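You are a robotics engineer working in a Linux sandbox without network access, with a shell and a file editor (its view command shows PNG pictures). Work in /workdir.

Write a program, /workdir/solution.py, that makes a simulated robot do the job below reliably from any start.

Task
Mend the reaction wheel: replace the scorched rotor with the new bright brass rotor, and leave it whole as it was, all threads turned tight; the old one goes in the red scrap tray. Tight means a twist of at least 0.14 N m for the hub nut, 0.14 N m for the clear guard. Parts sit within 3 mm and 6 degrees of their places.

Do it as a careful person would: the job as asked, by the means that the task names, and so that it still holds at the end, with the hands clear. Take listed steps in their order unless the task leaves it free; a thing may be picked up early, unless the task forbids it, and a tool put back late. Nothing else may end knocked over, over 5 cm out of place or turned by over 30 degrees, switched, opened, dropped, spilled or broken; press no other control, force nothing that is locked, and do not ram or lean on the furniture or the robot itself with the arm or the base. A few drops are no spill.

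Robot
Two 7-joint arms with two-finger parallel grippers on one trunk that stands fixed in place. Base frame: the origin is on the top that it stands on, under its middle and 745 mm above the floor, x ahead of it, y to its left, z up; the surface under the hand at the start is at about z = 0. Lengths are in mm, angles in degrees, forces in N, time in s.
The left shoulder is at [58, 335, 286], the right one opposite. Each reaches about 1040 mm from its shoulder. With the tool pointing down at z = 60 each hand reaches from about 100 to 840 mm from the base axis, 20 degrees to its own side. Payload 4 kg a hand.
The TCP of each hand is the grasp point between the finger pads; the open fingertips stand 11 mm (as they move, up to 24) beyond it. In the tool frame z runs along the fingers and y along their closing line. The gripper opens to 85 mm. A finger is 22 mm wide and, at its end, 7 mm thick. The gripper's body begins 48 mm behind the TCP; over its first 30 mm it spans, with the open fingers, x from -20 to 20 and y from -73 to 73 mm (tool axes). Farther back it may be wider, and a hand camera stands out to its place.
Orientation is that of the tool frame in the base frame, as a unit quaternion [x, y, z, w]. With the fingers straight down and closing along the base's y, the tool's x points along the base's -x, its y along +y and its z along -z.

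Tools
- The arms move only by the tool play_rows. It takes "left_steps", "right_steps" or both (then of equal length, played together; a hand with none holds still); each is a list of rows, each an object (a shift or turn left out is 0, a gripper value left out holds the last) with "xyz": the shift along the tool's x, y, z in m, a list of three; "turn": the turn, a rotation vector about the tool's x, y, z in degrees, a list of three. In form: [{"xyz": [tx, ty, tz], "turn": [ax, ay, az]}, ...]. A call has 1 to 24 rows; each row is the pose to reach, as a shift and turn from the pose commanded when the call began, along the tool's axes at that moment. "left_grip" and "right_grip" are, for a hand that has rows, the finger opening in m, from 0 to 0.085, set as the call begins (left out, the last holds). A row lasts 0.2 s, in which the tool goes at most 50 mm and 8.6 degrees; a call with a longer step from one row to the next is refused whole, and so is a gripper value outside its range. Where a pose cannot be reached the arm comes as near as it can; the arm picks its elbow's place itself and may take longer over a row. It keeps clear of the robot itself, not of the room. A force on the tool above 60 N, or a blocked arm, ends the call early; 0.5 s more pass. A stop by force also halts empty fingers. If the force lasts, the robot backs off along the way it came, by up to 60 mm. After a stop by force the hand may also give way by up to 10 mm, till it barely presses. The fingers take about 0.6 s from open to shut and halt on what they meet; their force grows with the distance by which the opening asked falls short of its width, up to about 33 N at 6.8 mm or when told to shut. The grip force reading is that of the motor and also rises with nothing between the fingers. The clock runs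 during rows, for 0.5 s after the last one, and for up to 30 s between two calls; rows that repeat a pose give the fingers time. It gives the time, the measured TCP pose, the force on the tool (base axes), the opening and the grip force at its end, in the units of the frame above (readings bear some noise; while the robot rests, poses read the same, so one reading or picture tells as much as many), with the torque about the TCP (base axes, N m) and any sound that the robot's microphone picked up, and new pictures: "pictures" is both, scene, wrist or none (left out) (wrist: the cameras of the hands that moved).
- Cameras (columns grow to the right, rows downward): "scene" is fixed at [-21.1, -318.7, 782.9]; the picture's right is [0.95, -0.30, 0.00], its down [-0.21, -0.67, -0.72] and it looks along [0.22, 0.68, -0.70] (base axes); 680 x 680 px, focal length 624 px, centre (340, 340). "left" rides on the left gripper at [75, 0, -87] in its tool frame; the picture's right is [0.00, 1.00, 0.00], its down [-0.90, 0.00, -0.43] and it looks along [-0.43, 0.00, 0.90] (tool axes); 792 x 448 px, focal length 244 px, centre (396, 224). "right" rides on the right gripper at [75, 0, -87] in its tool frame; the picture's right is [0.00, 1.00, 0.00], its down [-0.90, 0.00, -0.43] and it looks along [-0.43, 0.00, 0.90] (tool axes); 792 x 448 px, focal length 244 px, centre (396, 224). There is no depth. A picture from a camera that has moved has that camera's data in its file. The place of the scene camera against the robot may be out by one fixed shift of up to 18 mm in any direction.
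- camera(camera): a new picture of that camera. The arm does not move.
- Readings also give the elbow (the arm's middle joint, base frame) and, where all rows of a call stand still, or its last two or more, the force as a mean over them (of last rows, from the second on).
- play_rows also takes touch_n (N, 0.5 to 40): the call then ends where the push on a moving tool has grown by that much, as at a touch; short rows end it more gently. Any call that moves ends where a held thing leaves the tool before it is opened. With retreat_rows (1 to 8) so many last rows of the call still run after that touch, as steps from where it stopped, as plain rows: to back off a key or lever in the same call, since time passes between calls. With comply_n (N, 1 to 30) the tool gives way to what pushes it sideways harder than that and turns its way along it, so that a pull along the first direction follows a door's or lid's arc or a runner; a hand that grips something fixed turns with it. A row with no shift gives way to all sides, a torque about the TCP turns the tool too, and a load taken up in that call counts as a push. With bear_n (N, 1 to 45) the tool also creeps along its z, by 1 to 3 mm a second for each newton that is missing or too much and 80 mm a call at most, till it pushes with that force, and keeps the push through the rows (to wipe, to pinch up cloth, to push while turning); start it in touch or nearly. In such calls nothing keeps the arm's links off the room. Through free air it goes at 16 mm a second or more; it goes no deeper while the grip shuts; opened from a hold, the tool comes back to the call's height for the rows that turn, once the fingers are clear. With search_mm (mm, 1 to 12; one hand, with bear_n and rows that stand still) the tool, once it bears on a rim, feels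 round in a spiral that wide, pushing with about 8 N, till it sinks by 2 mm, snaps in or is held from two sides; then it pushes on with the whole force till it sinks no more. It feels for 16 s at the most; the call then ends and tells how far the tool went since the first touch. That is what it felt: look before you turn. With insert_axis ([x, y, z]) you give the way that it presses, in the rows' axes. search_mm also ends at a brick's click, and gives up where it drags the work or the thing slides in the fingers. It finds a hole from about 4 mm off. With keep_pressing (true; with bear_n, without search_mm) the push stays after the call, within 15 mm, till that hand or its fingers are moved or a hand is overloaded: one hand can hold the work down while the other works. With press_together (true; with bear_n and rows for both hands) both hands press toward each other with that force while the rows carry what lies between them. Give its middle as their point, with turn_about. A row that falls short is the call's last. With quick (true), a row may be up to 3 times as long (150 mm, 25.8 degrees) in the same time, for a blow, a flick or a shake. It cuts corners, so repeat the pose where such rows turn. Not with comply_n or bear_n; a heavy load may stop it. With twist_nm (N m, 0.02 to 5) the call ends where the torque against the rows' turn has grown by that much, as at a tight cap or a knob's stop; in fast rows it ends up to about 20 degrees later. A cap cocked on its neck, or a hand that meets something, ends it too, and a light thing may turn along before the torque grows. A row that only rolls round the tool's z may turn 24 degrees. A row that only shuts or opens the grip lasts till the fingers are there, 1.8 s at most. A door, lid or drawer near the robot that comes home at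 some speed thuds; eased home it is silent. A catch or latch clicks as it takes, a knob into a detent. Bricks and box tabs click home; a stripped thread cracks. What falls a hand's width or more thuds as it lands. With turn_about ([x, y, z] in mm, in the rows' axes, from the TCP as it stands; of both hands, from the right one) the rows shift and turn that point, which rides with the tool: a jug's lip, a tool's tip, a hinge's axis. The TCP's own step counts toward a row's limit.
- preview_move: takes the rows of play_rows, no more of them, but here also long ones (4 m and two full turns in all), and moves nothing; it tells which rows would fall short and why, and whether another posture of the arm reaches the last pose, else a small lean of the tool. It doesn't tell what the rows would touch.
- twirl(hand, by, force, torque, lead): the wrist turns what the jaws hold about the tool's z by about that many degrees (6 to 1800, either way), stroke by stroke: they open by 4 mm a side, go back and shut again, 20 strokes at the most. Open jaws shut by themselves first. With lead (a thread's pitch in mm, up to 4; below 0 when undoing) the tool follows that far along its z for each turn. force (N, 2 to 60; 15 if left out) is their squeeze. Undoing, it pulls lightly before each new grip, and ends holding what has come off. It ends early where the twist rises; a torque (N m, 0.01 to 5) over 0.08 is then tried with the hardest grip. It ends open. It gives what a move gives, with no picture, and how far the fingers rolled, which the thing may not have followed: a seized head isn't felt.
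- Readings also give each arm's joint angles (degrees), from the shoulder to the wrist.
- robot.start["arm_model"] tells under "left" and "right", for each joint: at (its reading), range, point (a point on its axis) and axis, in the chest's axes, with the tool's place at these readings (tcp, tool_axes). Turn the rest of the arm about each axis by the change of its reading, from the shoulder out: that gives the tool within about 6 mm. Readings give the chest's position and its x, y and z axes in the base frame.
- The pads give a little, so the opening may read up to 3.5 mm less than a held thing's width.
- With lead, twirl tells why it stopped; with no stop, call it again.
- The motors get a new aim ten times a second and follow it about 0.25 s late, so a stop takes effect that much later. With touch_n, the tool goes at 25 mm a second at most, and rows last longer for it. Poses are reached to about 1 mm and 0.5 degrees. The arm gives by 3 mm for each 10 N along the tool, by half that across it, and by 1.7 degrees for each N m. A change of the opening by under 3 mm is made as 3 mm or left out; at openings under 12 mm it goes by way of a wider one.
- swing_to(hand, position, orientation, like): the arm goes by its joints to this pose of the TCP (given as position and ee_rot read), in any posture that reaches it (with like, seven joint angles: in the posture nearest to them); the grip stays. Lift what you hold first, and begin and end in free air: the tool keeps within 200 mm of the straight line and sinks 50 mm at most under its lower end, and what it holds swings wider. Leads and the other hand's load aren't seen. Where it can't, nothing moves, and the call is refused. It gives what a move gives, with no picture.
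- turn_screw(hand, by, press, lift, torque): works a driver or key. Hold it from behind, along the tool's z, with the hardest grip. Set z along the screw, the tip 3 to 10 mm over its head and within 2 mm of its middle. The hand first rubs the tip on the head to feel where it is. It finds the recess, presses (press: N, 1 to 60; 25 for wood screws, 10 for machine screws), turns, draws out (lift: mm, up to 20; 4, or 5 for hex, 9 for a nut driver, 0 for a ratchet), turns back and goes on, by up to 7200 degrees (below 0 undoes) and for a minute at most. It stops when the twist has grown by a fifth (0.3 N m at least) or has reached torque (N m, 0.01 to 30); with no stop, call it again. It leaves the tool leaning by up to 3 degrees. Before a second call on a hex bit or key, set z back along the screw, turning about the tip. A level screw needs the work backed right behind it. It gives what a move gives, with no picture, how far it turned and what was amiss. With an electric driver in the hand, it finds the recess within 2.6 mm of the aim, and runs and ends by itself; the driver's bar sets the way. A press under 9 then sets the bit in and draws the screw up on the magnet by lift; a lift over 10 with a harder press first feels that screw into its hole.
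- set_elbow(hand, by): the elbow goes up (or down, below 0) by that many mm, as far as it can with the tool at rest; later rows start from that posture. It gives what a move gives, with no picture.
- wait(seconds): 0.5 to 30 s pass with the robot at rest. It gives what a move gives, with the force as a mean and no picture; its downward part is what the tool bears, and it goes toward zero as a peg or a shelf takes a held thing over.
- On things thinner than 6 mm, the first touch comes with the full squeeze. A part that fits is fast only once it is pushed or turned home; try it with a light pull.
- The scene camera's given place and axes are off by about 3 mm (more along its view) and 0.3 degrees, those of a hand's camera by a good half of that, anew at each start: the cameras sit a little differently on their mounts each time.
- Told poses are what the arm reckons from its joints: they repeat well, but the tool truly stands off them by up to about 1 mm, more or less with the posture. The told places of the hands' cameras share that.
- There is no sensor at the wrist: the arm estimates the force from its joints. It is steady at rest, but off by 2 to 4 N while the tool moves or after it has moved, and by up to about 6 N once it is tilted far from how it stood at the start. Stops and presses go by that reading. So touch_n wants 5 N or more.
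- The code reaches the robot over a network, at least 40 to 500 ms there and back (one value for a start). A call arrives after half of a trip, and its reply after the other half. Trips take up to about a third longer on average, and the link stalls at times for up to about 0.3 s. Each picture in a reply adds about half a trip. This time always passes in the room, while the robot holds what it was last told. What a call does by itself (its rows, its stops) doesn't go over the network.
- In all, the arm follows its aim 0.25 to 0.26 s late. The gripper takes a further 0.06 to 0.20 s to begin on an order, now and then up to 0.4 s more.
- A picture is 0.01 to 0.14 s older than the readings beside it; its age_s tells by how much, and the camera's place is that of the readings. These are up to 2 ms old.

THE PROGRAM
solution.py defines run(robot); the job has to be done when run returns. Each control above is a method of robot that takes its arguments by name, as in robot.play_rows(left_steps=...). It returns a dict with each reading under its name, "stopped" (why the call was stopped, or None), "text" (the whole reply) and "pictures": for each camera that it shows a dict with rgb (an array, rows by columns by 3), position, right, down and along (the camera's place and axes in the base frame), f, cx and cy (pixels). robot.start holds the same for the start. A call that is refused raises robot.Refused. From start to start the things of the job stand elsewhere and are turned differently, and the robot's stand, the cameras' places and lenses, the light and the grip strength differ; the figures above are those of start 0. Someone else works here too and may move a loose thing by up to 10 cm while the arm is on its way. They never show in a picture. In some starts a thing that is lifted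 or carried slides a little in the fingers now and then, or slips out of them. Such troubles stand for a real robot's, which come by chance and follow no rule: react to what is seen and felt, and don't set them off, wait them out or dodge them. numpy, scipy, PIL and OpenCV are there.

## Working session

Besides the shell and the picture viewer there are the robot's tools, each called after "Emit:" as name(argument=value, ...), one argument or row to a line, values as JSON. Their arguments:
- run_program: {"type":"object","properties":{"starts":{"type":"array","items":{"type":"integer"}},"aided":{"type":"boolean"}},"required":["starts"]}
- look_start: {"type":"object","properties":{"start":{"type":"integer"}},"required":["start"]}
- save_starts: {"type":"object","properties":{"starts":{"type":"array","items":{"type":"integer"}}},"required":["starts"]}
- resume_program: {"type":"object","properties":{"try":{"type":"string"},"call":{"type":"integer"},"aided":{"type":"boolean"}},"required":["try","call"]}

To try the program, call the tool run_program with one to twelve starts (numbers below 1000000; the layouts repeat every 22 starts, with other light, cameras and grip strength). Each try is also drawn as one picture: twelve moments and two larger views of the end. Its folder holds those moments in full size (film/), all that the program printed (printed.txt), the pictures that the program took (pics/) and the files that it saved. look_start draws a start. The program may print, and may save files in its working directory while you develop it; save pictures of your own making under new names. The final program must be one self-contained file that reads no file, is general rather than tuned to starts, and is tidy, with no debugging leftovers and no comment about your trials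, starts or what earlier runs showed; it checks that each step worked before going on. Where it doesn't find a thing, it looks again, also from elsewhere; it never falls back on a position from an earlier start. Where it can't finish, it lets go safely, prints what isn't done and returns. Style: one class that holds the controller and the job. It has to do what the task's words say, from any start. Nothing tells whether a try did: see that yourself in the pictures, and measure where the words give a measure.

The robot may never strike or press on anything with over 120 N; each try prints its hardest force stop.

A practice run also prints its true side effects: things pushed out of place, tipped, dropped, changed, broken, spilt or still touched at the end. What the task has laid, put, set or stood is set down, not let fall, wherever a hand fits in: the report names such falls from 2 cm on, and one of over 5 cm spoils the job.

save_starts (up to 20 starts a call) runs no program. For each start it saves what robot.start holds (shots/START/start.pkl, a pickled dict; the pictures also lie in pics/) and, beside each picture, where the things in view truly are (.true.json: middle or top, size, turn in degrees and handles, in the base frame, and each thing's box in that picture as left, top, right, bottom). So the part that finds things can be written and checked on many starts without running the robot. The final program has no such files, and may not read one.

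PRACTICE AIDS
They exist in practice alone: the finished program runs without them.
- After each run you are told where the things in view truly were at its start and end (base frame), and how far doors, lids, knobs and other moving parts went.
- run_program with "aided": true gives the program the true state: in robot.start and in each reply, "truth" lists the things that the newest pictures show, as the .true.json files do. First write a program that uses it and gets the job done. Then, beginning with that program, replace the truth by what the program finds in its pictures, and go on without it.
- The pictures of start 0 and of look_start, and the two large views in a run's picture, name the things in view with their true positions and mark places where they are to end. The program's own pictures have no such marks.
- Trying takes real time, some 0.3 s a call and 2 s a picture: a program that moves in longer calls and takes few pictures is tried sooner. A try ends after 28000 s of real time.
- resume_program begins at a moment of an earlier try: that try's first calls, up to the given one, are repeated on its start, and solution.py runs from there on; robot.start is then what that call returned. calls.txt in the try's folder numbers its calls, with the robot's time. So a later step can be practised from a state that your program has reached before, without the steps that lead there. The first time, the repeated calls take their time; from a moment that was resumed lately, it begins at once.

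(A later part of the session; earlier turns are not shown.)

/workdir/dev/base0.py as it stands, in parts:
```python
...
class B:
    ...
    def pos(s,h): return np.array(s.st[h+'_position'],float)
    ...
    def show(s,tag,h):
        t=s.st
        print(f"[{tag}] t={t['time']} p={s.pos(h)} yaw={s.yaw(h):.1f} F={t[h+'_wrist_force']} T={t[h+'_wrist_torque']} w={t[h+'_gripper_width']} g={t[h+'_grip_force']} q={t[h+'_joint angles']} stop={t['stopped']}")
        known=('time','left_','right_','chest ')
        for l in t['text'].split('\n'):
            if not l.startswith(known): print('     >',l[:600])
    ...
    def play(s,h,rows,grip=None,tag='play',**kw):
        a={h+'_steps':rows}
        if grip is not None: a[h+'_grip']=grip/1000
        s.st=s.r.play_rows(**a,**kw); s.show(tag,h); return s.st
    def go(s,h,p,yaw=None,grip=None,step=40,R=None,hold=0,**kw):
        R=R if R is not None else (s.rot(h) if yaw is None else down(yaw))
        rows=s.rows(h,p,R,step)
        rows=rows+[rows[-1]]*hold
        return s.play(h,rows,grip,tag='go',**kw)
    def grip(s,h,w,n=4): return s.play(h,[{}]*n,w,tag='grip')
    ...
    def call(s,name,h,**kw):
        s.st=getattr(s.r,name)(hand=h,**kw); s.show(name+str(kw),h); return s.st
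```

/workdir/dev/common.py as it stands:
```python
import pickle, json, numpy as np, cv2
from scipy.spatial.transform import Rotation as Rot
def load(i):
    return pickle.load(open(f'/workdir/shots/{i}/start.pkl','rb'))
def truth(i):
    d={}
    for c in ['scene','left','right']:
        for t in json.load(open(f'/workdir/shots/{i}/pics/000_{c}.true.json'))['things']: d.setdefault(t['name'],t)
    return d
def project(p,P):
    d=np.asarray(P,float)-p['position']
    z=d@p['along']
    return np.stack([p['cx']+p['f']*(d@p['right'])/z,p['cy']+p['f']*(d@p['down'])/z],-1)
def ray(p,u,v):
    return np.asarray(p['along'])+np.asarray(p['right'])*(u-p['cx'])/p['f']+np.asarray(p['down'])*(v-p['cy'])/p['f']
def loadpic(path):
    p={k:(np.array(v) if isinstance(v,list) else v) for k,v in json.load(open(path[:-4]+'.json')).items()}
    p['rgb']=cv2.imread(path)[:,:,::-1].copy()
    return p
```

Emit:
run_program(
  starts=[5],
  aided=true,
)

```text
start 5: the program ran to its end; ended at 14 s after 17 calls; force stops 0; side effects: none; picture: runs/003_start5/film.png
truly, at the start (base frame, mm): wheel motor base middle [140.0, 85.0, 34.0], turned -70.0 degrees; bright brass rotor middle [55.0, 203.0, 8.0], turned -16.0 degrees; encoder disc middle [140.0, 85.0, 52.0], turned -70.0 degrees; clear guard middle [140.0, 85.0, 55.0], turned -70.0 degrees; scorched rotor middle [140.0, 85.0, 38.0], turned -70.0 degrees; scrap top [284.0, 310.0, 4.0], turned -105.0 degrees; leaflet middle [393.0, 18.0, 133.0], turned -132.0 degrees; red scrap tray middle [284.0, 310.0, 15.0], turned -105.0 degrees
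truly, at the end (base frame, mm): wheel motor base middle [140.0, 85.0, 34.0], turned -70.0 degrees; bright brass rotor middle [55.0, 203.0, 8.0], turned -16.0 degrees; encoder disc middle [140.0, 85.0, 52.0], turned -70.0 degrees; hub nut middle [140.0, 85.0, 65.0], turned -70.0 degrees; clear guard middle [140.0, 85.0, 55.0], turned -70.0 degrees; scorched rotor middle [140.0, 85.0, 38.0], turned -70.0 degrees; scrap top [284.0, 310.0, 4.0], turned -105.0 degrees; leaflet middle [393.0, 18.0, 133.0], turned -132.0 degrees; red scrap tray middle [284.0, 310.0, 15.0], turned -105.0 degrees
T=[0.19, 0.23, -0.18] w=85.3 g=0.0 q=[85.3, 25.6, 9.9, 87.9, 13.7, 76.9, 57.6] stop=None
     > right joints allow a turn about the tool's z of: [240.0, -130.0]
[go] t=5.6 p=[139.4  84.7 200.5] yaw=0.2 F=[0.2, 0.3, 0.9] T=[0.0, 0.09, -0.17] w=85.3 g=0.0 q=[75.9, 21.9, -4.4, 100.2, 2.2, 58.0, 99.1] stop=None
     > right joints allow a turn about the tool's z of: [310.0, -140.0]
[go] t=7.0 p=[140.6  84.7 129.9] yaw=0.0 F=[1.2, 1.4, 1.8] T=[-0.27, 0.12, -0.04] w=85.3 g=0.1 q=[74.9, 28.1, -5.2, 106.0, 2.9, 46.1, 98.5] stop=None
     > right joints allow a turn about the tool's z of: [260.0, -140.0]
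[go] t=9.4 p=[138.8  85.8 114.5] yaw=60.3 F=[0.0, -1.4, 0.7] T=[0.19, 0.17, 0.02] w=85.3 g=0.0 q=[65.4, 31.2, -19.6, 106.7, 14.5, 44.5, 147.4] stop=None
     > right joints allow a turn about the tool's z of: [300.0, -70.0]
[go] t=11.8 p=[141.   85.2 115.6] yaw=120.0 F=[0.4, 0.2, 0.3] T=[-0.04, 0.14, -0.13] w=85.3 g=0.1 q=[39.6, 47.5, -64.6, 105.8, 49.8, 60.6, 175.5] stop=None
     > right joints allow a turn about the tool's z of: [360.0, -10.0]
[go] t=13.5 p=[149.9  34.  120.1] yaw=89.8 F=[0.6, 1.0, 2.8] T=[-0.18, 0.08, -0.14] w=85.3 g=0.0 q=[34.1, 41.3, -63.8, 114.1, 46.1, 55.2, 148.1] stop=None
     > right joints allow a turn about the tool's z of: [360.0, -50.0]
time: 13.5
left_position: [442.6, 484.5, 297.1]
left_ee_rot: [0.0, 1.0, 0.0, 0.001]
left_wrist_force: [0.2, -0.2, 0.0]
left_wrist_torque: [0.04, 0.03, 0.0]
left_gripper_width: 85.3
left_grip_force: 0.1
left_joint angles: [15.7, 19.2, 52.3, 91.9, -15.6, 76.5, -141.2]
left_elbow: [199.9, 298.9, 681.8]
right_position: [149.9, 34.0, 120.1]
right_ee_rot: [-0.706, 0.708, 0.0, -0.001]
right_wrist_force: [0.6, 1.0, 2.8]
right_wrist_torque: [-0.18, 0.08, -0.14]
right_gripper_width: 85.3
right_grip_force: 0.0
right_joint angles: [34.1, 41.3, -63.8, 114.1, 46.1, 55.2, 148.1]
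right_elbow: [291.0, -184.0, 605.8]
right joints allow a turn about the tool's z of: [360.0, -50.0]
chest position: [-0.1, -0.1, 285.8]
chest axes: [[1.0, 0.0, 0.0], [0.0, 1.0, 0.0], [0.0, 0.0, 1.0]]
dict_keys(['stopped', 'text', 'time', 'left_position', 'left_ee_rot', 'left_wrist_force', 'left_wrist_torque', 'left_gripper_width', 'left_grip_force', 'left_joint angles', 'left_elbow', 'right_position', 'right_ee_rot', 'right_wrist_force', 'right_wrist_torque', 'right_gripper_width', 'right_grip_force', 'right_joint angles', 'right_elbow', "right joints allow a turn about the tool's z of", 'chest position', 'chest axes', 'truth', 'pictures'])
```

```bash
cd /workdir/runs/003_start5; ls -R . | head -60; head -c 2500 printed.txt; cat calls.txt | cut -c1-200
```

```text
.:
a.pkl
b.pkl
c.pkl
calls.txt
d.pkl
e.pkl
film
film.png
leaf.pkl
pics
printed.txt
s.pkl
solution.py

./film:
00_0s.png
01_0s.png
02_6s.png
03_6s.png
04_6s.png
05_12s.png
06_12s.png
07_14s.png
08_14s.png
09_14s.png
10_14s.png
11_14s.png

./pics:
000_left.json
000_left.png
000_right.json
000_right.png
000_scene.json
000_scene.png
006_right.json
006_right.png
009_right.json
009_right.png
011_right.json
011_right.png
013_right.json
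013_right.png
016_right.json
016_right.png
018_right.json
018_right.png
019_scene.json
019_scene.png
<class 'list'> ['Refused', 'start']
every row is in reach dict_keys(['stopped', 'text', 'every row is in reach', 'truth', 'pictures'])
every row is in reach
right hand would fall short: row 5, 6 (row 5: the arm would meet the robot's body; short by 18.0 mm and 0.0 degrees; no clear posture reaches the last pose from here; it does with the tool turned by [-21.0, 21.0, 0.0] degrees about the base axes)
[go] t=1.8 p=[230.   59.8 299.9] yaw=-0.1 F=[0.2, -0.2, 1.0] T=[0.15, 0.05, -0.15] w=85.3 g=0.1 q=[65.8, 16.6, -0.7, 88.1, 0.3, 75.1, 113.4] stop=None
     > right joints allow a turn about the tool's z of: [330.0, -70.0]
[go] t=3.6 p=[229.7  60.4 250.1] yaw=-42.1 F=[0.9, -1.0, 2.0] T=[0.19, 0.23, -0.18] w=85.3 g=0.0 q=[85.3, 25.6, 9.9, 87.9, 13.7, 76.9, 57.6] stop=None
     > right joints allow a turn about the tool's z of: [240.0, -130.0]
[go] t=5.6 p=[139.4  84.7 200.5] yaw=0.2 F=[0.2, 0.3, 0.9] T=[0.0, 0.09, -0.17] w=85.3 g=0.0 q=[75.9, 21.9, -4.4, 100.2, 2.2, 58.0, 99.1] stop=None
     > right joints allow a turn about the tool's z of: [310.0, -140.0]
[go] t=7.0 p=[140.6  84.7 129.9] yaw=0.0 F=[1.2, 1.4, 1.8] T=[-0.27, 0.12, -0.04] w=85.3 g=0.1 q=[74.9, 28.1, -5.2, 106.0, 2.9, 46.1, 98.5] stop=None
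     > right joints allow a turn about the tool's z of: [260.0, -140.0]
[go] t=9.4 p=[138.8  85.8 114.5] yaw=60.3 F=[0.0, -1.4, 0.7] T=[0.19, 0.17, 0.02] w=85.3 g=0.0 q=[65.4, 31.2, -19.6, 106.7, 14.5, 44.5, 147.4] stop=None
     > right joints allow a turn about the tool's z of: [300.0, -70.0]
[go] t=11.8 p=[141.   85.2 115.6] yaw=120.0 F=[0.4, 0.2, 0.3] T=[-0.04, 0.14, -0.13] w=85.3 g=0.1 q=[39.6, 47.5, -64.6, 105.8, 49.8, 60.6, 175.5] stop=None
     > right joints allow a turn about the tool's z of: [360.0, -10.0]
[go] t=13.5 p=[149.9  34.  120.1] yaw=89.8 F=[0.6, 1.0, 2.8] T=[-0.18, 0.08, -0.14] w=85.3 g=0.0 q=[34.1, 41.3, -63.8, 114.1, 46.1, 55.2, 148.1] stop=None
     > right joints allow a turn about the tool's z of: [360.0, -50.0]
time: 13.5
left_position: [442.6, 484.5, 297.1]
left_ee_rot: [0.0, 1.0, 0.0, 0.001]
left_wrist_force: [0.2, -0.2, 0.0]
left_wrist_torque: [0.04, 0.03, 0.0]
left_gripper_width: 85.3
left_grip_force: 0.1
left_joint angles: [15.7, 19.2, 52.3, 91.9, -15.6, 76.5, -141.2]
left_elbow: [199.9, 298.9, 681.8]
right_position: [149.9, 34.0, 120.1]
right_ee_rot: [-0.706, 0.708, 0.0, -0.001]
right_wrist_force: [0.6, 1.0, 2.8]
right_wrist_torque: [-0.18, 0.08, -0.14]
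right_gripper_width: 85.3
right_grip_force: 0.0
right_joint angles: [34.1, 1 0.1 s preview_move
2 0.2 s preview_move
3 0.4 s preview_move
4 1.8 s play_rows
5 3.6 s play_rows
6 3.7 s camera
7 5.6 s play_rows
8 5.7 s camera
9 7.0 s play_rows
10 7.1 s camera
11 9.4 s play_rows
12 9.5 s camera
13 11.8 s play_rows
14 11.9 s camera
15 13.5 s play_rows
16 13.7 s camera
17 13.8 s camera
```

View /workdir/runs/003_start5/film.png

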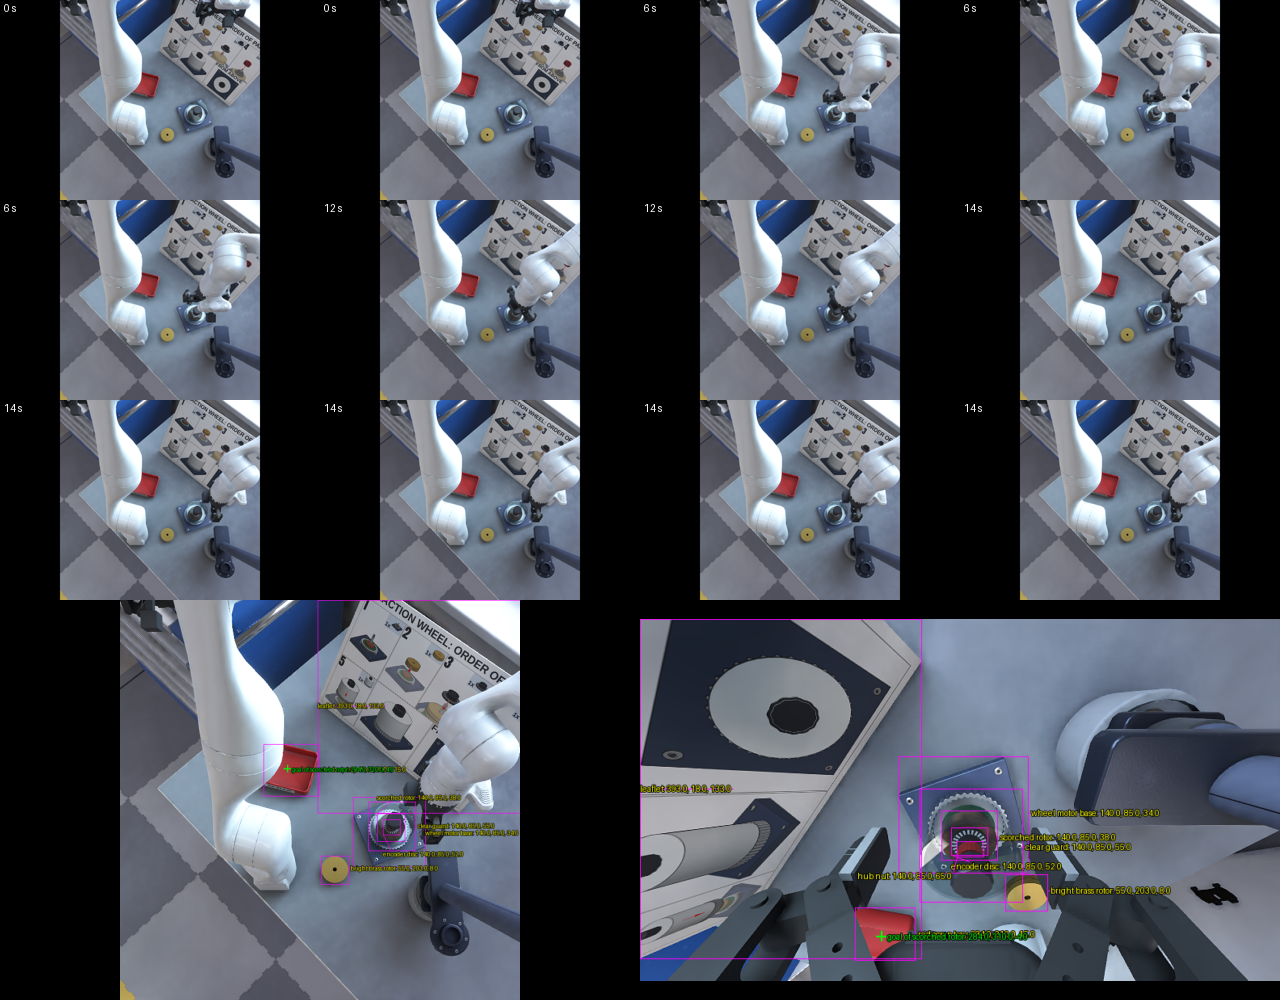

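```bash
cd /workdir/runs/003_start5/pics; python3 -c "
import cv2,numpy as np
a=cv2.imread('006_right.png')[::-1,::-1]
cv2.imwrite('/workdir/tmp/a.png',cv2.resize(a,None,fx=1.8,fy=1.8,interpolation=cv2.INTER_CUBIC))
L=[]
for n,(x,y) in [('009',(396,175)),('011',(396,215)),('013',(396,225))]:
    a=cv2.imread(n+'_right.png')[y-130:y+110,x-110:x+110][::-1,::-1]
    L.append(cv2.resize(a,None,fx=3,fy=3,interpolation=cv2.INTER_CUBIC))
cv2.imwrite('/workdir/tmp/b.png',np.hstack(L))
"
```

```text
(no output)
```

View /workdir/tmp/a.png

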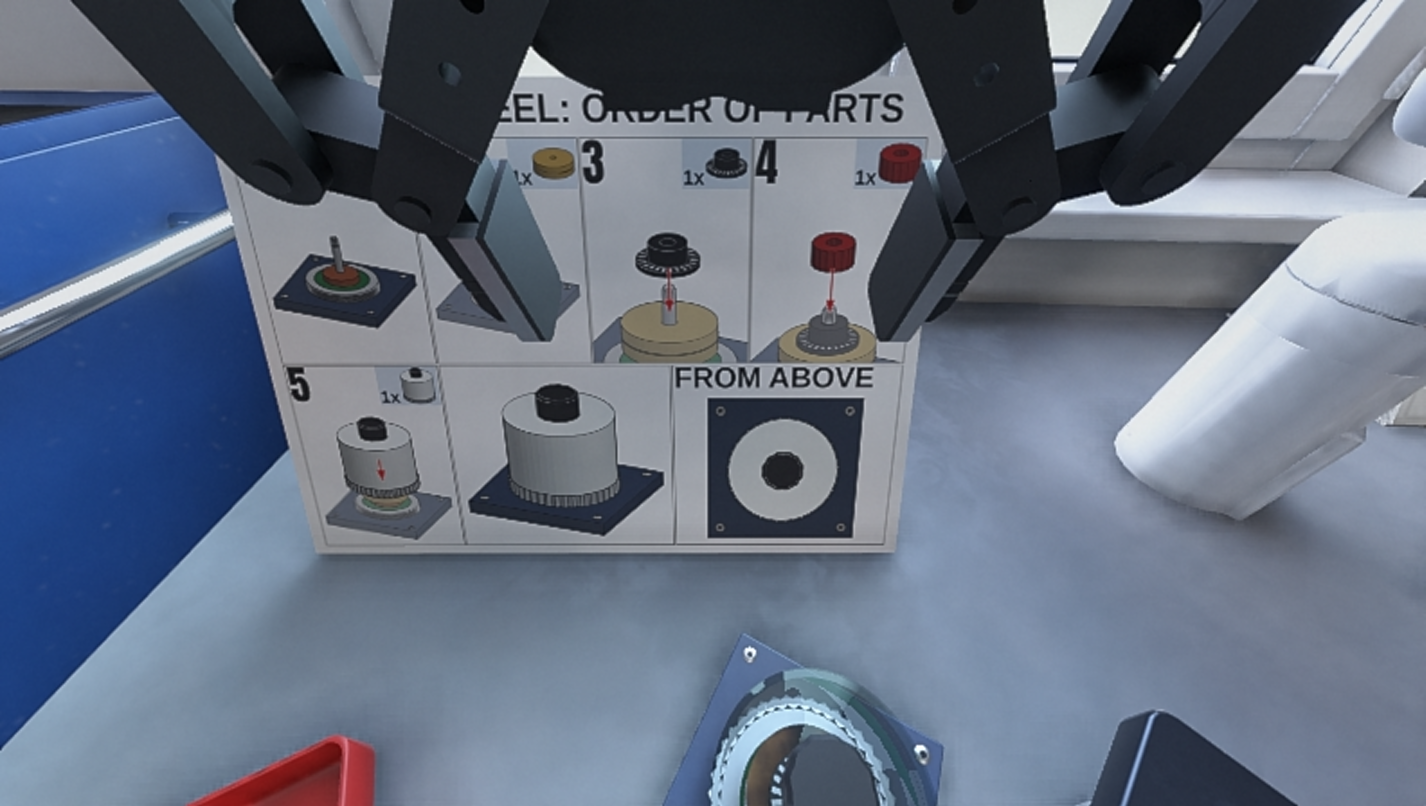

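View /workdir/tmp/b.png

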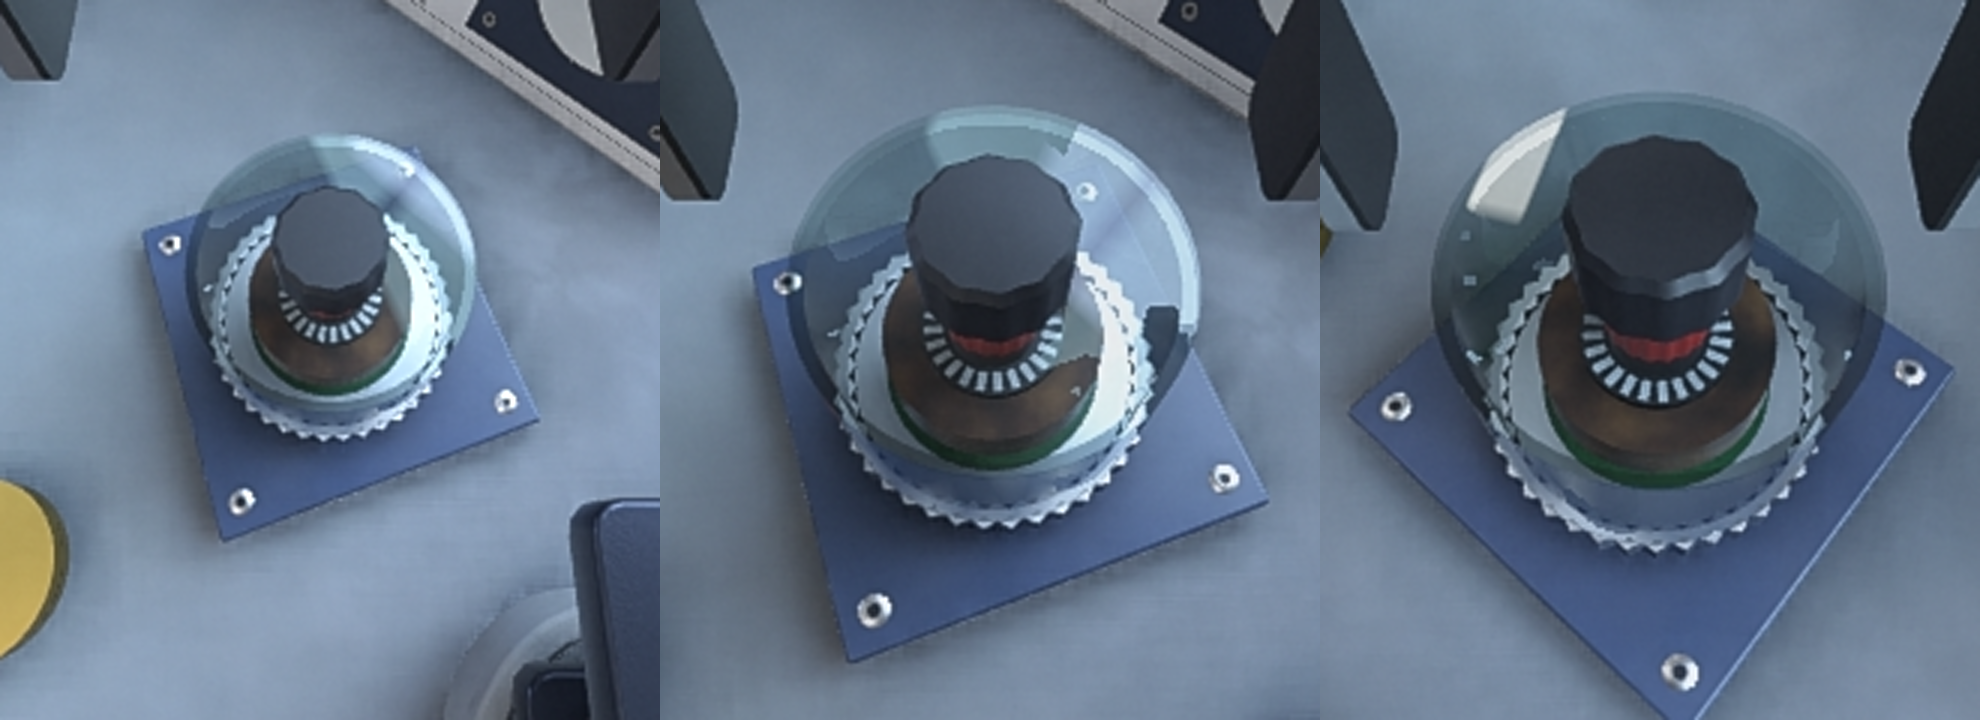

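```bash
cd /workdir; python3 - <<'EOF'
s=open('dev/base0.py').read()
s=s.replace("known=('time','left_','right_','chest ')","known=('time','left_','right_','chest ','right joints','left joints')")
s+='''    def truth(s,c='right',names=('clear guard','hub nut','encoder disc','scorched rotor','bright brass rotor','wheel motor base')):
        r=s.r.camera(camera=c)
        T={t['name']:t for t in r['truth']}
        print('     T', ' | '.join(f"{n.split()[-2]} {T[n]['centre']} y{T[n]['yaw']} t{T[n]['tilt']} {T[n]['foot_top_z']}" for n in names if n in T))
        return T
'''
open('dev/base0.py','w').write(s)
EOF
cat dev/base0.py > solution.py; cat >> solution.py <<'EOF'
def run(robot):
    b=B(robot);h='right'
    w=np.array([140,85.])
    b.go(h,[220,-60,200],0)
    for g in (85,56,28,0):
        b.go(h,[220,-60,32],0,grip=g,hold=3)
        b.go(h,[220,-60,0],0,step=2,touch_n=6)
        b.st=robot.wait(seconds=0.5); b.show('wait',h)
    b.go(h,[220,-60,160],0,grip=60)
    b.go(h,[*w,160],0)
    b.go(h,[*w,109],0)
    b.go(h,[*w,109],0)
    b.grip(h,0)
    b.truth()
    b.call('twirl',h,by=-180,force=30,lead=-2)
    b.truth()
    b.call('twirl',h,by=-360,force=30,lead=-2)
    b.truth()
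    b.call('twirl',h,by=-360,force=30,lead=-2)
    b.truth()
EOF
```

```text
(no output)
```

Emit:
run_program(
  starts=[5],
  aided=true,
)

```text
start 5: the program ran to its end; ended at 146 s after 25 calls; force stops 0; side effects: none; picture: runs/004_start5/film.png
truly, at the start (base frame, mm): wheel motor base middle [140.0, 85.0, 34.0], turned -70.0 degrees; bright brass rotor middle [55.0, 203.0, 8.0], turned -16.0 degrees; encoder disc middle [140.0, 85.0, 52.0], turned -70.0 degrees; clear guard middle [140.0, 85.0, 55.0], turned -70.0 degrees; scorched rotor middle [140.0, 85.0, 38.0], turned -70.0 degrees; scrap top [284.0, 310.0, 4.0], turned -105.0 degrees; leaflet middle [393.0, 18.0, 133.0], turned -132.0 degrees; red scrap tray middle [284.0, 310.0, 15.0], turned -105.0 degrees
truly, at the end (base frame, mm): wheel motor base middle [140.0, 85.0, 34.0], turned -70.0 degrees; bright brass rotor middle [55.0, 203.0, 8.0], turned -16.0 degrees; encoder disc middle [140.0, 85.0, 52.0], turned -70.0 degrees; hub nut middle [140.0, 85.0, 65.0], turned -70.0 degrees; clear guard middle [140.0, 85.0, 59.0], turned 110.0 degrees; scorched rotor middle [140.0, 85.0, 38.0], turned -70.0 degrees; scrap top [284.0, 310.0, 4.0], turned -105.0 degrees; leaflet middle [423.0, 2.0, 133.0], turned -124.0 degrees; red scrap tray middle [284.0, 310.0, 15.0], turned -105.0 degrees
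59.5 g=0.0 q=[73.9, 25.7, -7.1, 103.4, 4.0, 51.4, 97.2] stop=None
[go] t=26.8 p=[140.7  84.4 108.3] yaw=-0.1 F=[-0.4, -0.6, 1.4] T=[0.0, 0.09, 0.05] w=59.5 g=0.0 q=[75.1, 30.4, -5.2, 107.3, 3.8, 42.7, 97.6] stop=None
[go] t=27.8 p=[139.8  85.1 109.8] yaw=-0.1 F=[-0.5, -0.4, 1.3] T=[-0.02, 0.04, -0.01] w=59.5 g=0.0 q=[75.1, 30.0, -5.3, 107.7, 3.7, 42.2, 97.5] stop=None
[grip] t=29.6 p=[139.6  84.8 109.8] yaw=-0.0 F=[-0.2, -2.0, 1.5] T=[-0.11, 0.12, 0.01] w=34.0 g=39.7 q=[75.6, 29.9, -5.0, 107.7, 4.2, 42.2, 96.9] stop=None
     T clear [140.0, 85.0, 55.0] y-70.0 t0 [12.0, 98.0] | hub [140.0, 85.0, 65.0] y-70.0 t0 [59.0, 71.0] | encoder [140.0, 85.0, 52.0] y-70.0 t0 [46.0, 59.0] | scorched [140.0, 85.0, 38.0] y-70.0 t0 [30.0, 46.0] | brass [55.0, 203.0, 8.0] y-16.0 t0 [0.0, 16.0] | motor [140.0, 85.0, 34.0] y-70.0 t0 [0.0, 68.0]
[twirl{'by': -180, 'force': 30, 'lead': -2}] t=62.0 p=[140.2  84.6 110.5] yaw=-0.6 F=[0.4, -0.7, 1.5] T=[0.1, 0.13, -0.01] w=50.7 g=0.0 q=[61.1, 32.2, -25.5, 107.6, 19.5, 43.6, 82.1] stop=None
     > fingers rolled: -180.0
     > strokes: 4
     T clear [140.0, 85.0, 56.0] y110.0 t0 [13.0, 99.0] | hub [140.0, 85.0, 65.0] y-70.0 t0 [59.0, 71.0] | encoder [140.0, 85.0, 52.0] y-70.0 t0 [46.0, 59.0] | scorched [140.0, 85.0, 38.0] y-70.0 t0 [30.0, 46.0] | brass [55.0, 203.0, 8.0] y-16.0 t0 [0.0, 16.0] | motor [140.0, 85.0, 34.0] y-70.0 t0 [0.0, 68.0]
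[twirl{'by': -360, 'force': 30, 'lead': -2}] t=105.2 p=[140.1  84.9 112.4] yaw=-0.6 F=[0.3, -0.1, 0.3] T=[-0.03, 0.1, -0.13] w=50.7 g=0.0 q=[51.2, 36.4, -41.0, 106.7, 31.3, 48.2, 71.3] stop=None
     > fingers rolled: -360.0
     > strokes: 4
     T clear [140.0, 85.0, 57.0] y109.0 t0 [14.0, 100.0] | hub [140.0, 85.0, 65.0] y-70.0 t0 [59.0, 71.0] | encoder [140.0, 85.0, 52.0] y-70.0 t0 [46.0, 59.0] | scorched [140.0, 85.0, 38.0] y-70.0 t0 [30.0, 46.0] | brass [55.0, 203.0, 8.0] y-16.0 t0 [0.0, 16.0] | motor [140.0, 85.0, 34.0] y-70.0 t0 [0.0, 68.0]
[twirl{'by': -360, 'force': 30, 'lead': -2}] t=145.8 p=[141.1  84.8 114.1] yaw=-0.5 F=[-0.4, 0.8, 0.8] T=[-0.12, 0.0, -0.14] w=50.7 g=0.0 q=[49.4, 36.9, -43.2, 106.8, 32.4, 48.6, 70.8] stop=None
     > fingers rolled: -360.0
     > strokes: 4
     T clear [140.0, 85.0, 59.0] y110.0 t0 [16.0, 102.0] | hub [140.0, 85.0, 65.0] y-70.0 t0 [59.0, 71.0] | encoder [140.0, 85.0, 52.0] y-70.0 t0 [46.0, 59.0] | scorched [140.0, 85.0, 38.0] y-70.0 t0 [30.0, 46.0] | brass [55.0, 203.0, 8.0] y-16.0 t0 [0.0, 16.0] | motor [140.0, 85.0, 34.0] y-70.0 t0 [0.0, 68.0]
```

```bash
cd /workdir/runs/004_start5; head -16 printed.txt | cut -c1-230
```

```text
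[go] t=1.8 p=[219.9 -60.5 200.2] yaw=-0.1 F=[-0.1, -0.3, 0.5] T=[0.11, 0.07, -0.19] w=85.3 g=0.1 q=[58.7, 8.7, -0.4, 119.0, 0.0, 52.1, 120.8] stop=None
[go] t=4.0 p=[219.4 -60.4  32.2] yaw=-0.1 F=[-1.1, 2.0, 1.8] T=[-0.16, -0.03, -0.15] w=85.3 g=0.1 q=[59.1, 32.1, -0.1, 131.0, 0.2, 17.2, 120.6] stop=None
[go] t=7.5 p=[220.5 -59.4  11. ] yaw=-0.1 F=[1.6, 0.9, 2.3] T=[-0.16, 0.34, -0.07] w=85.3 g=0.3 q=[58.8, 35.8, -0.3, 131.6, 0.7, 12.7, 120.2] stop=stopped in row 14 (right hand): the force on the tool changed by as much as was ask
     > stopped in row 14 (right hand): the force on the tool changed by as much as was asked; the commanded pose now lies on the row's line, as far along as the tool got
[wait] t=8.6 p=[220.5 -59.3  11. ] yaw=-0.1 F=[2.2, 0.2, 1.8] T=[-0.13, 0.36, -0.12] w=85.3 g=0.0 q=[58.8, 35.8, -0.3, 131.6, 0.7, 12.7, 120.1] stop=None
[go] t=10.0 p=[220.4 -60.2  32. ] yaw=0.5 F=[0.6, -1.0, 0.2] T=[0.09, 0.24, -0.18] w=56.4 g=0.0 q=[58.4, 32.1, -0.8, 131.2, 1.3, 16.8, 120.1] stop=None
[go] t=12.5 p=[219.9 -59.5  19.8] yaw=0.1 F=[0.2, 0.3, 1.3] T=[0.01, 0.12, 0.01] w=56.4 g=0.1 q=[58.6, 34.2, -0.7, 131.5, 1.5, 14.3, 119.5] stop=stopped in row 9 (right hand): the force on the tool changed by as much as was asked;
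     > stopped in row 9 (right hand): the force on the tool changed by as much as was asked; the commanded pose now lies on the row's line, as far along as the tool got
[wait] t=13.6 p=[219.8 -59.6  19.8] yaw=0.1 F=[0.2, 0.3, 1.1] T=[0.01, 0.13, 0.0] w=56.4 g=0.2 q=[58.6, 34.2, -0.7, 131.5, 1.5, 14.3, 119.5] stop=None
[go] t=15.0 p=[219.6 -60.4  32. ] yaw=0.1 F=[-0.3, -0.7, 0.4] T=[0.11, 0.08, -0.23] w=28.6 g=0.0 q=[58.4, 32.0, -0.9, 131.3, 1.7, 16.6, 119.3] stop=None
[go] t=17.1 p=[220.  -60.3  23.8] yaw=0.1 F=[-0.1, -0.1, 1.2] T=[0.02, 0.15, -0.11] w=28.6 g=0.0 q=[58.4, 33.5, -0.9, 131.5, 2.0, 15.0, 119.0] stop=stopped in row 7 (right hand): the force on the tool changed by as much as was ask
     > stopped in row 7 (right hand): the force on the tool changed by as much as was asked; the commanded pose now lies on the row's line, as far along as the tool got
[wait] t=18.2 p=[220.  -60.3  23.8] yaw=0.1 F=[-0.1, 0.0, 0.9] T=[-0.01, 0.15, -0.12] w=28.6 g=0.1 q=[58.4, 33.5, -0.9, 131.5, 2.0, 15.0, 119.0] stop=None
[go] t=19.7 p=[219.8 -60.1  31.6] yaw=-0.5 F=[0.7, -0.9, 0.9] T=[0.08, 0.3, -0.2] w=0.0 g=29.2 q=[58.4, 32.1, -1.0, 131.3, 1.9, 16.5, 118.5] stop=None
[go] t=21.5 p=[219.9 -60.1  24.2] yaw=-0.5 F=[0.9, -0.3, 1.1] T=[-0.1, 0.35, -0.09] w=0.0 g=29.7 q=[58.3, 33.4, -1.0, 131.5, 2.2, 15.0, 118.3] stop=stopped in row 6 (right hand): the force on the tool changed by as much as was ask
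     > stopped in row 6 (right hand): the force on the tool changed by as much as was asked; the commanded pose now lies on the row's line, as far along as the tool got
```

View /workdir/runs/004_start5/film.png

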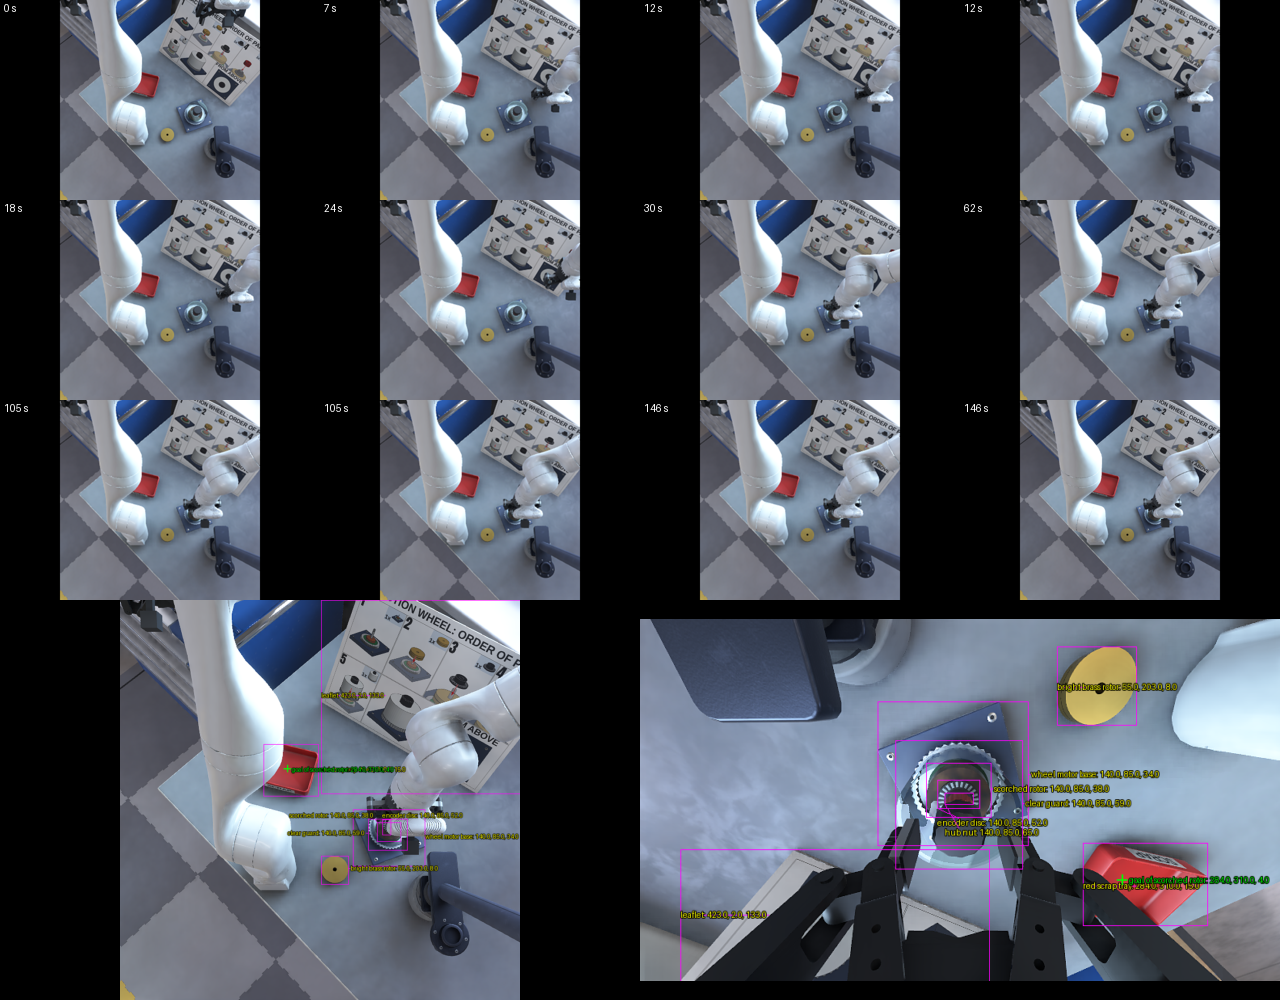

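```bash
cd /workdir
cat dev/base0.py > solution.py; cat >> solution.py <<'EOF'
def run(robot):
    b=B(robot);h='right'
    w=np.array([140,85.])
    b.call('twirl',h,by=-720,force=30,lead=-1.5)
    b.truth()
    if b.st[h+'_gripper_width']>40:
        b.call('twirl',h,by=-720,force=30,lead=-1.5)
        b.truth()
EOF
```

```text
(no output)
```

Emit:
resume_program(
  try="004_start5",
  call=25,
  aided=true,
)

```text
start 5: the program ran to its end; ended at 279 s after 4 calls; force stops 0; side effects: none; picture: runs/005_start5/film.png
truly, at the start (base frame, mm): wheel motor base middle [140.0, 85.0, 34.0], turned -70.0 degrees; bright brass rotor middle [55.0, 203.0, 8.0], turned -16.0 degrees; encoder disc middle [140.0, 85.0, 52.0], turned -70.0 degrees; clear guard middle [140.0, 85.0, 55.0], turned -70.0 degrees; scorched rotor middle [140.0, 85.0, 38.0], turned -70.0 degrees; scrap top [284.0, 310.0, 4.0], turned -105.0 degrees; leaflet middle [393.0, 18.0, 133.0], turned -132.0 degrees; red scrap tray middle [284.0, 310.0, 15.0], turned -105.0 degrees
truly, at the end (base frame, mm): wheel motor base middle [138.0, 82.0, 34.0], turned 32.0 degrees; bright brass rotor middle [55.0, 203.0, 8.0], turned -16.0 degrees; encoder disc middle [138.0, 82.0, 52.0], turned 28.0 degrees; hub nut middle [138.0, 82.0, 65.0], turned 32.0 degrees; clear guard middle [138.0, 82.0, 60.0], turned 144.0 degrees; scorched rotor middle [138.0, 82.0, 38.0], turned 28.0 degrees; scrap top [284.0, 310.0, 4.0], turned -105.0 degrees; leaflet middle [423.0, 2.0, 133.0], turned -124.0 degrees; red scrap tray middle [284.0, 310.0, 15.0], turned -105.0 degrees
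[twirl{'by': -720, 'force': 30, 'lead': -1.5}] t=201.0 p=[140.3  83.3 115.4] yaw=-31.6 F=[0.5, 1.1, 0.7] T=[-0.1, 0.18, -0.14] w=50.7 g=0.1 q=[53.2, 34.2, -36.5, 107.5, 26.6, 46.0, 44.8] stop=it turns too hard, or the strokes slip, at about 0.59 N m
     > fingers rolled: -302.0
     > strokes: 6
     > stopped: it turns too hard, or the strokes slip, at about 0.59 N m
     T clear [140.0, 84.0, 60.0] y102.0 t0 [17.0, 103.0] | hub [140.0, 84.0, 65.0] y-6.0 t0 [59.0, 71.0] | encoder [140.0, 83.0, 52.0] y-7.0 t0 [46.0, 59.0] | scorched [140.0, 83.0, 38.0] y-7.0 t0 [30.0, 46.0] | brass [55.0, 203.0, 8.0] y-16.0 t0 [0.0, 16.0] | motor [140.0, 84.0, 34.0] y-6.0 t0 [0.0, 68.0]
[twirl{'by': -720, 'force': 30, 'lead': -1.5}] t=278.9 p=[139.3  81.4 115.9] yaw=4.7 F=[0.4, 1.3, 0.5] T=[-0.29, 0.13, -0.04] w=50.7 g=0.1 q=[47.4, 36.9, -46.5, 108.3, 35.5, 48.3, 72.6] stop=None
     > fingers rolled: -398.0
     > strokes: 9
     T clear [138.0, 82.0, 60.0] y144.0 t0 [17.0, 103.0] | hub [138.0, 82.0, 65.0] y32.0 t0 [59.0, 71.0] | encoder [138.0, 82.0, 52.0] y28.0 t0 [46.0, 59.0] | scorched [138.0, 82.0, 38.0] y28.0 t0 [30.0, 46.0] | brass [55.0, 203.0, 8.0] y-16.0 t0 [0.0, 16.0] | motor [138.0, 82.0, 34.0] y32.0 t0 [0.0, 68.0]
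```

```bash
cd /workdir; cat dev/base0.py > solution.py; cat >> solution.py <<'EOF'
def run(robot):
    b=B(robot);h='right'
    w=np.array([140,85.])
    b.go(h,[*w,114.1],-60)
    b.go(h,[*w,114.1],-60)
    for k in range(2):
        b.grip(h,0,2)
        for j in range(4):
            b.play(h,[{'turn':[0,0,-15*i],'xyz':[0,0,-1.5e-3*15*i/360]} for i in (1,2,3)]+[{'turn':[0,0,-45],'xyz':[0,0,-1.5e-3/8]}]*2,twist_nm=0.4)
            b.truth(names=('clear guard','wheel motor base'))
            if b.st['stopped']: break
        p=b.pos(h)
        b.play(h,[{'xyz':[0,0,-0.002]}]*3,tag='pull')
        b.truth(names=('clear guard','wheel motor base'))
        b.play(h,[{'xyz':[0,0,0.002]}]*3,tag='back')
        if k==0:
            b.grip(h,48,2)
            b.play(h,[{'turn':[0,0,22.5*i]} for i in range(1,9)])
EOF
```

```text
(no output)
```

Emit:
resume_program(
  try="004_start5",
  call=25,
  aided=true,
)

```text
start 5: the program ran to its end; ended at 177 s after 28 calls; force stops 0; side effects: rw guard is still touched; picture: runs/006_start5/film.png
truly, at the start (base frame, mm): wheel motor base middle [140.0, 85.0, 34.0], turned -70.0 degrees; bright brass rotor middle [55.0, 203.0, 8.0], turned -16.0 degrees; encoder disc middle [140.0, 85.0, 52.0], turned -70.0 degrees; clear guard middle [140.0, 85.0, 55.0], turned -70.0 degrees; scorched rotor middle [140.0, 85.0, 38.0], turned -70.0 degrees; scrap top [284.0, 310.0, 4.0], turned -105.0 degrees; leaflet middle [393.0, 18.0, 133.0], turned -132.0 degrees; red scrap tray middle [284.0, 310.0, 15.0], turned -105.0 degrees
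truly, at the end (base frame, mm): wheel motor base middle [140.0, 84.0, 34.0], turned -71.0 degrees; bright brass rotor middle [55.0, 203.0, 8.0], turned -16.0 degrees; encoder disc middle [140.0, 84.0, 52.0], turned -71.0 degrees; hub nut middle [140.0, 84.0, 65.0], turned -71.0 degrees; clear guard middle [140.0, 85.0, 61.0], turned 110.0 degrees; scorched rotor middle [140.0, 84.0, 38.0], turned -71.0 degrees; scrap top [284.0, 310.0, 4.0], turned -105.0 degrees; leaflet middle [423.0, 2.0, 133.0], turned -124.0 degrees; red scrap tray middle [284.0, 310.0, 15.0], turned -105.0 degrees
0.0, 84.0, 60.0] y-70.0 t0 [16.0, 103.0] | motor [140.0, 83.0, 34.0] y-71.0 t0 [0.0, 68.0]
[pull] t=159.4 p=[139.4  83.9 116.4] yaw=120.2 F=[-0.3, -0.6, -1.6] T=[-0.21, 0.26, -0.11] w=33.3 g=39.6 q=[35.8, 69.4, -92.1, 105.7, 69.8, 86.7, 159.0] stop=None
     T clear [140.0, 84.0, 60.0] y-70.0 t0 [17.0, 104.0] | motor [140.0, 83.0, 34.0] y-71.0 t0 [0.0, 68.0]
[back] t=160.8 p=[139.7  84.2 115.8] yaw=120.2 F=[-1.4, -2.9, 1.3] T=[-0.18, 0.32, -0.09] w=33.3 g=39.6 q=[35.8, 69.6, -92.0, 105.4, 69.7, 86.7, 159.3] stop=None
[grip] t=162.3 p=[140.2  84.7 115.4] yaw=120.3 F=[-0.7, -0.9, 1.3] T=[0.05, -0.01, -0.05] w=48.3 g=0.0 q=[35.5, 69.6, -92.1, 105.9, 70.1, 86.3, 159.0] stop=None
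[play] t=165.1 p=[140.   84.8 115.9] yaw=-60.1 F=[1.5, 0.3, 1.4] T=[-0.12, 0.33, 0.02] w=48.3 g=0.1 q=[102.5, 31.8, 33.7, 108.2, -23.4, 46.8, 63.4] stop=None
[grip] t=166.5 p=[139.8  84.6 115.5] yaw=-59.7 F=[1.2, 0.4, 2.1] T=[-0.11, 0.34, -0.02] w=33.3 g=39.8 q=[102.3, 31.8, 33.4, 108.2, -23.2, 46.7, 63.6] stop=None
[play] t=168.1 p=[139.7  84.3 115.6] yaw=-14.8 F=[-0.9, -1.6, 0.5] T=[-0.1, 0.17, -0.08] w=33.3 g=39.3 q=[78.5, 29.2, -0.7, 107.3, 0.8, 43.4, 85.5] stop=None
     T clear [140.0, 84.0, 60.0] y-25.0 t0 [17.0, 103.0] | motor [140.0, 84.0, 34.0] y-71.0 t0 [0.0, 68.0]
[play] t=170.0 p=[139.9  84.  115.6] yaw=30.5 F=[-1.7, -2.6, 1.5] T=[-0.29, 0.32, -0.08] w=33.3 g=39.9 q=[55.1, 34.4, -34.9, 106.1, 25.8, 47.8, 107.4] stop=None
     T clear [140.0, 84.0, 60.0] y20.0 t0 [16.0, 104.0] | motor [140.0, 84.0, 34.0] y-71.0 t0 [0.0, 68.0]
[play] t=171.8 p=[139.6  83.8 115.6] yaw=75.5 F=[-2.1, -1.9, -0.3] T=[-0.36, 0.02, -0.11] w=33.3 g=39.7 q=[43.3, 43.1, -56.9, 105.7, 43.7, 56.5, 136.0] stop=None
     T clear [140.0, 84.0, 60.0] y65.0 t1 [16.0, 104.0] | motor [140.0, 84.0, 34.0] y-71.0 t0 [0.0, 68.0]
[play] t=173.6 p=[140.4  84.1 115.9] yaw=120.3 F=[-2.0, -3.7, 0.0] T=[-0.33, 0.06, -0.07] w=33.3 g=39.7 q=[35.6, 62.7, -84.4, 105.4, 64.5, 78.4, 163.3] stop=None
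     T clear [140.0, 85.0, 60.0] y110.0 t1 [17.0, 104.0] | motor [140.0, 84.0, 34.0] y-71.0 t0 [0.0, 68.0]
[pull] t=175.1 p=[139.5  84.9 117.8] yaw=120.3 F=[0.0, -0.3, -1.1] T=[0.0, 0.08, -0.14] w=33.3 g=39.8 q=[35.6, 62.4, -84.5, 105.5, 64.5, 78.2, 163.2] stop=None
     T clear [139.0, 85.0, 62.0] y110.0 t0 [19.0, 106.0] | motor [140.0, 84.0, 34.0] y-71.0 t0 [0.0, 68.0]
[back] t=176.5 p=[139.5  84.5 116.2] yaw=120.3 F=[1.3, -0.6, -0.3] T=[-0.08, 0.26, -0.08] w=33.3 g=39.6 q=[35.7, 62.5, -84.3, 105.6, 64.6, 78.1, 163.0] stop=None
```

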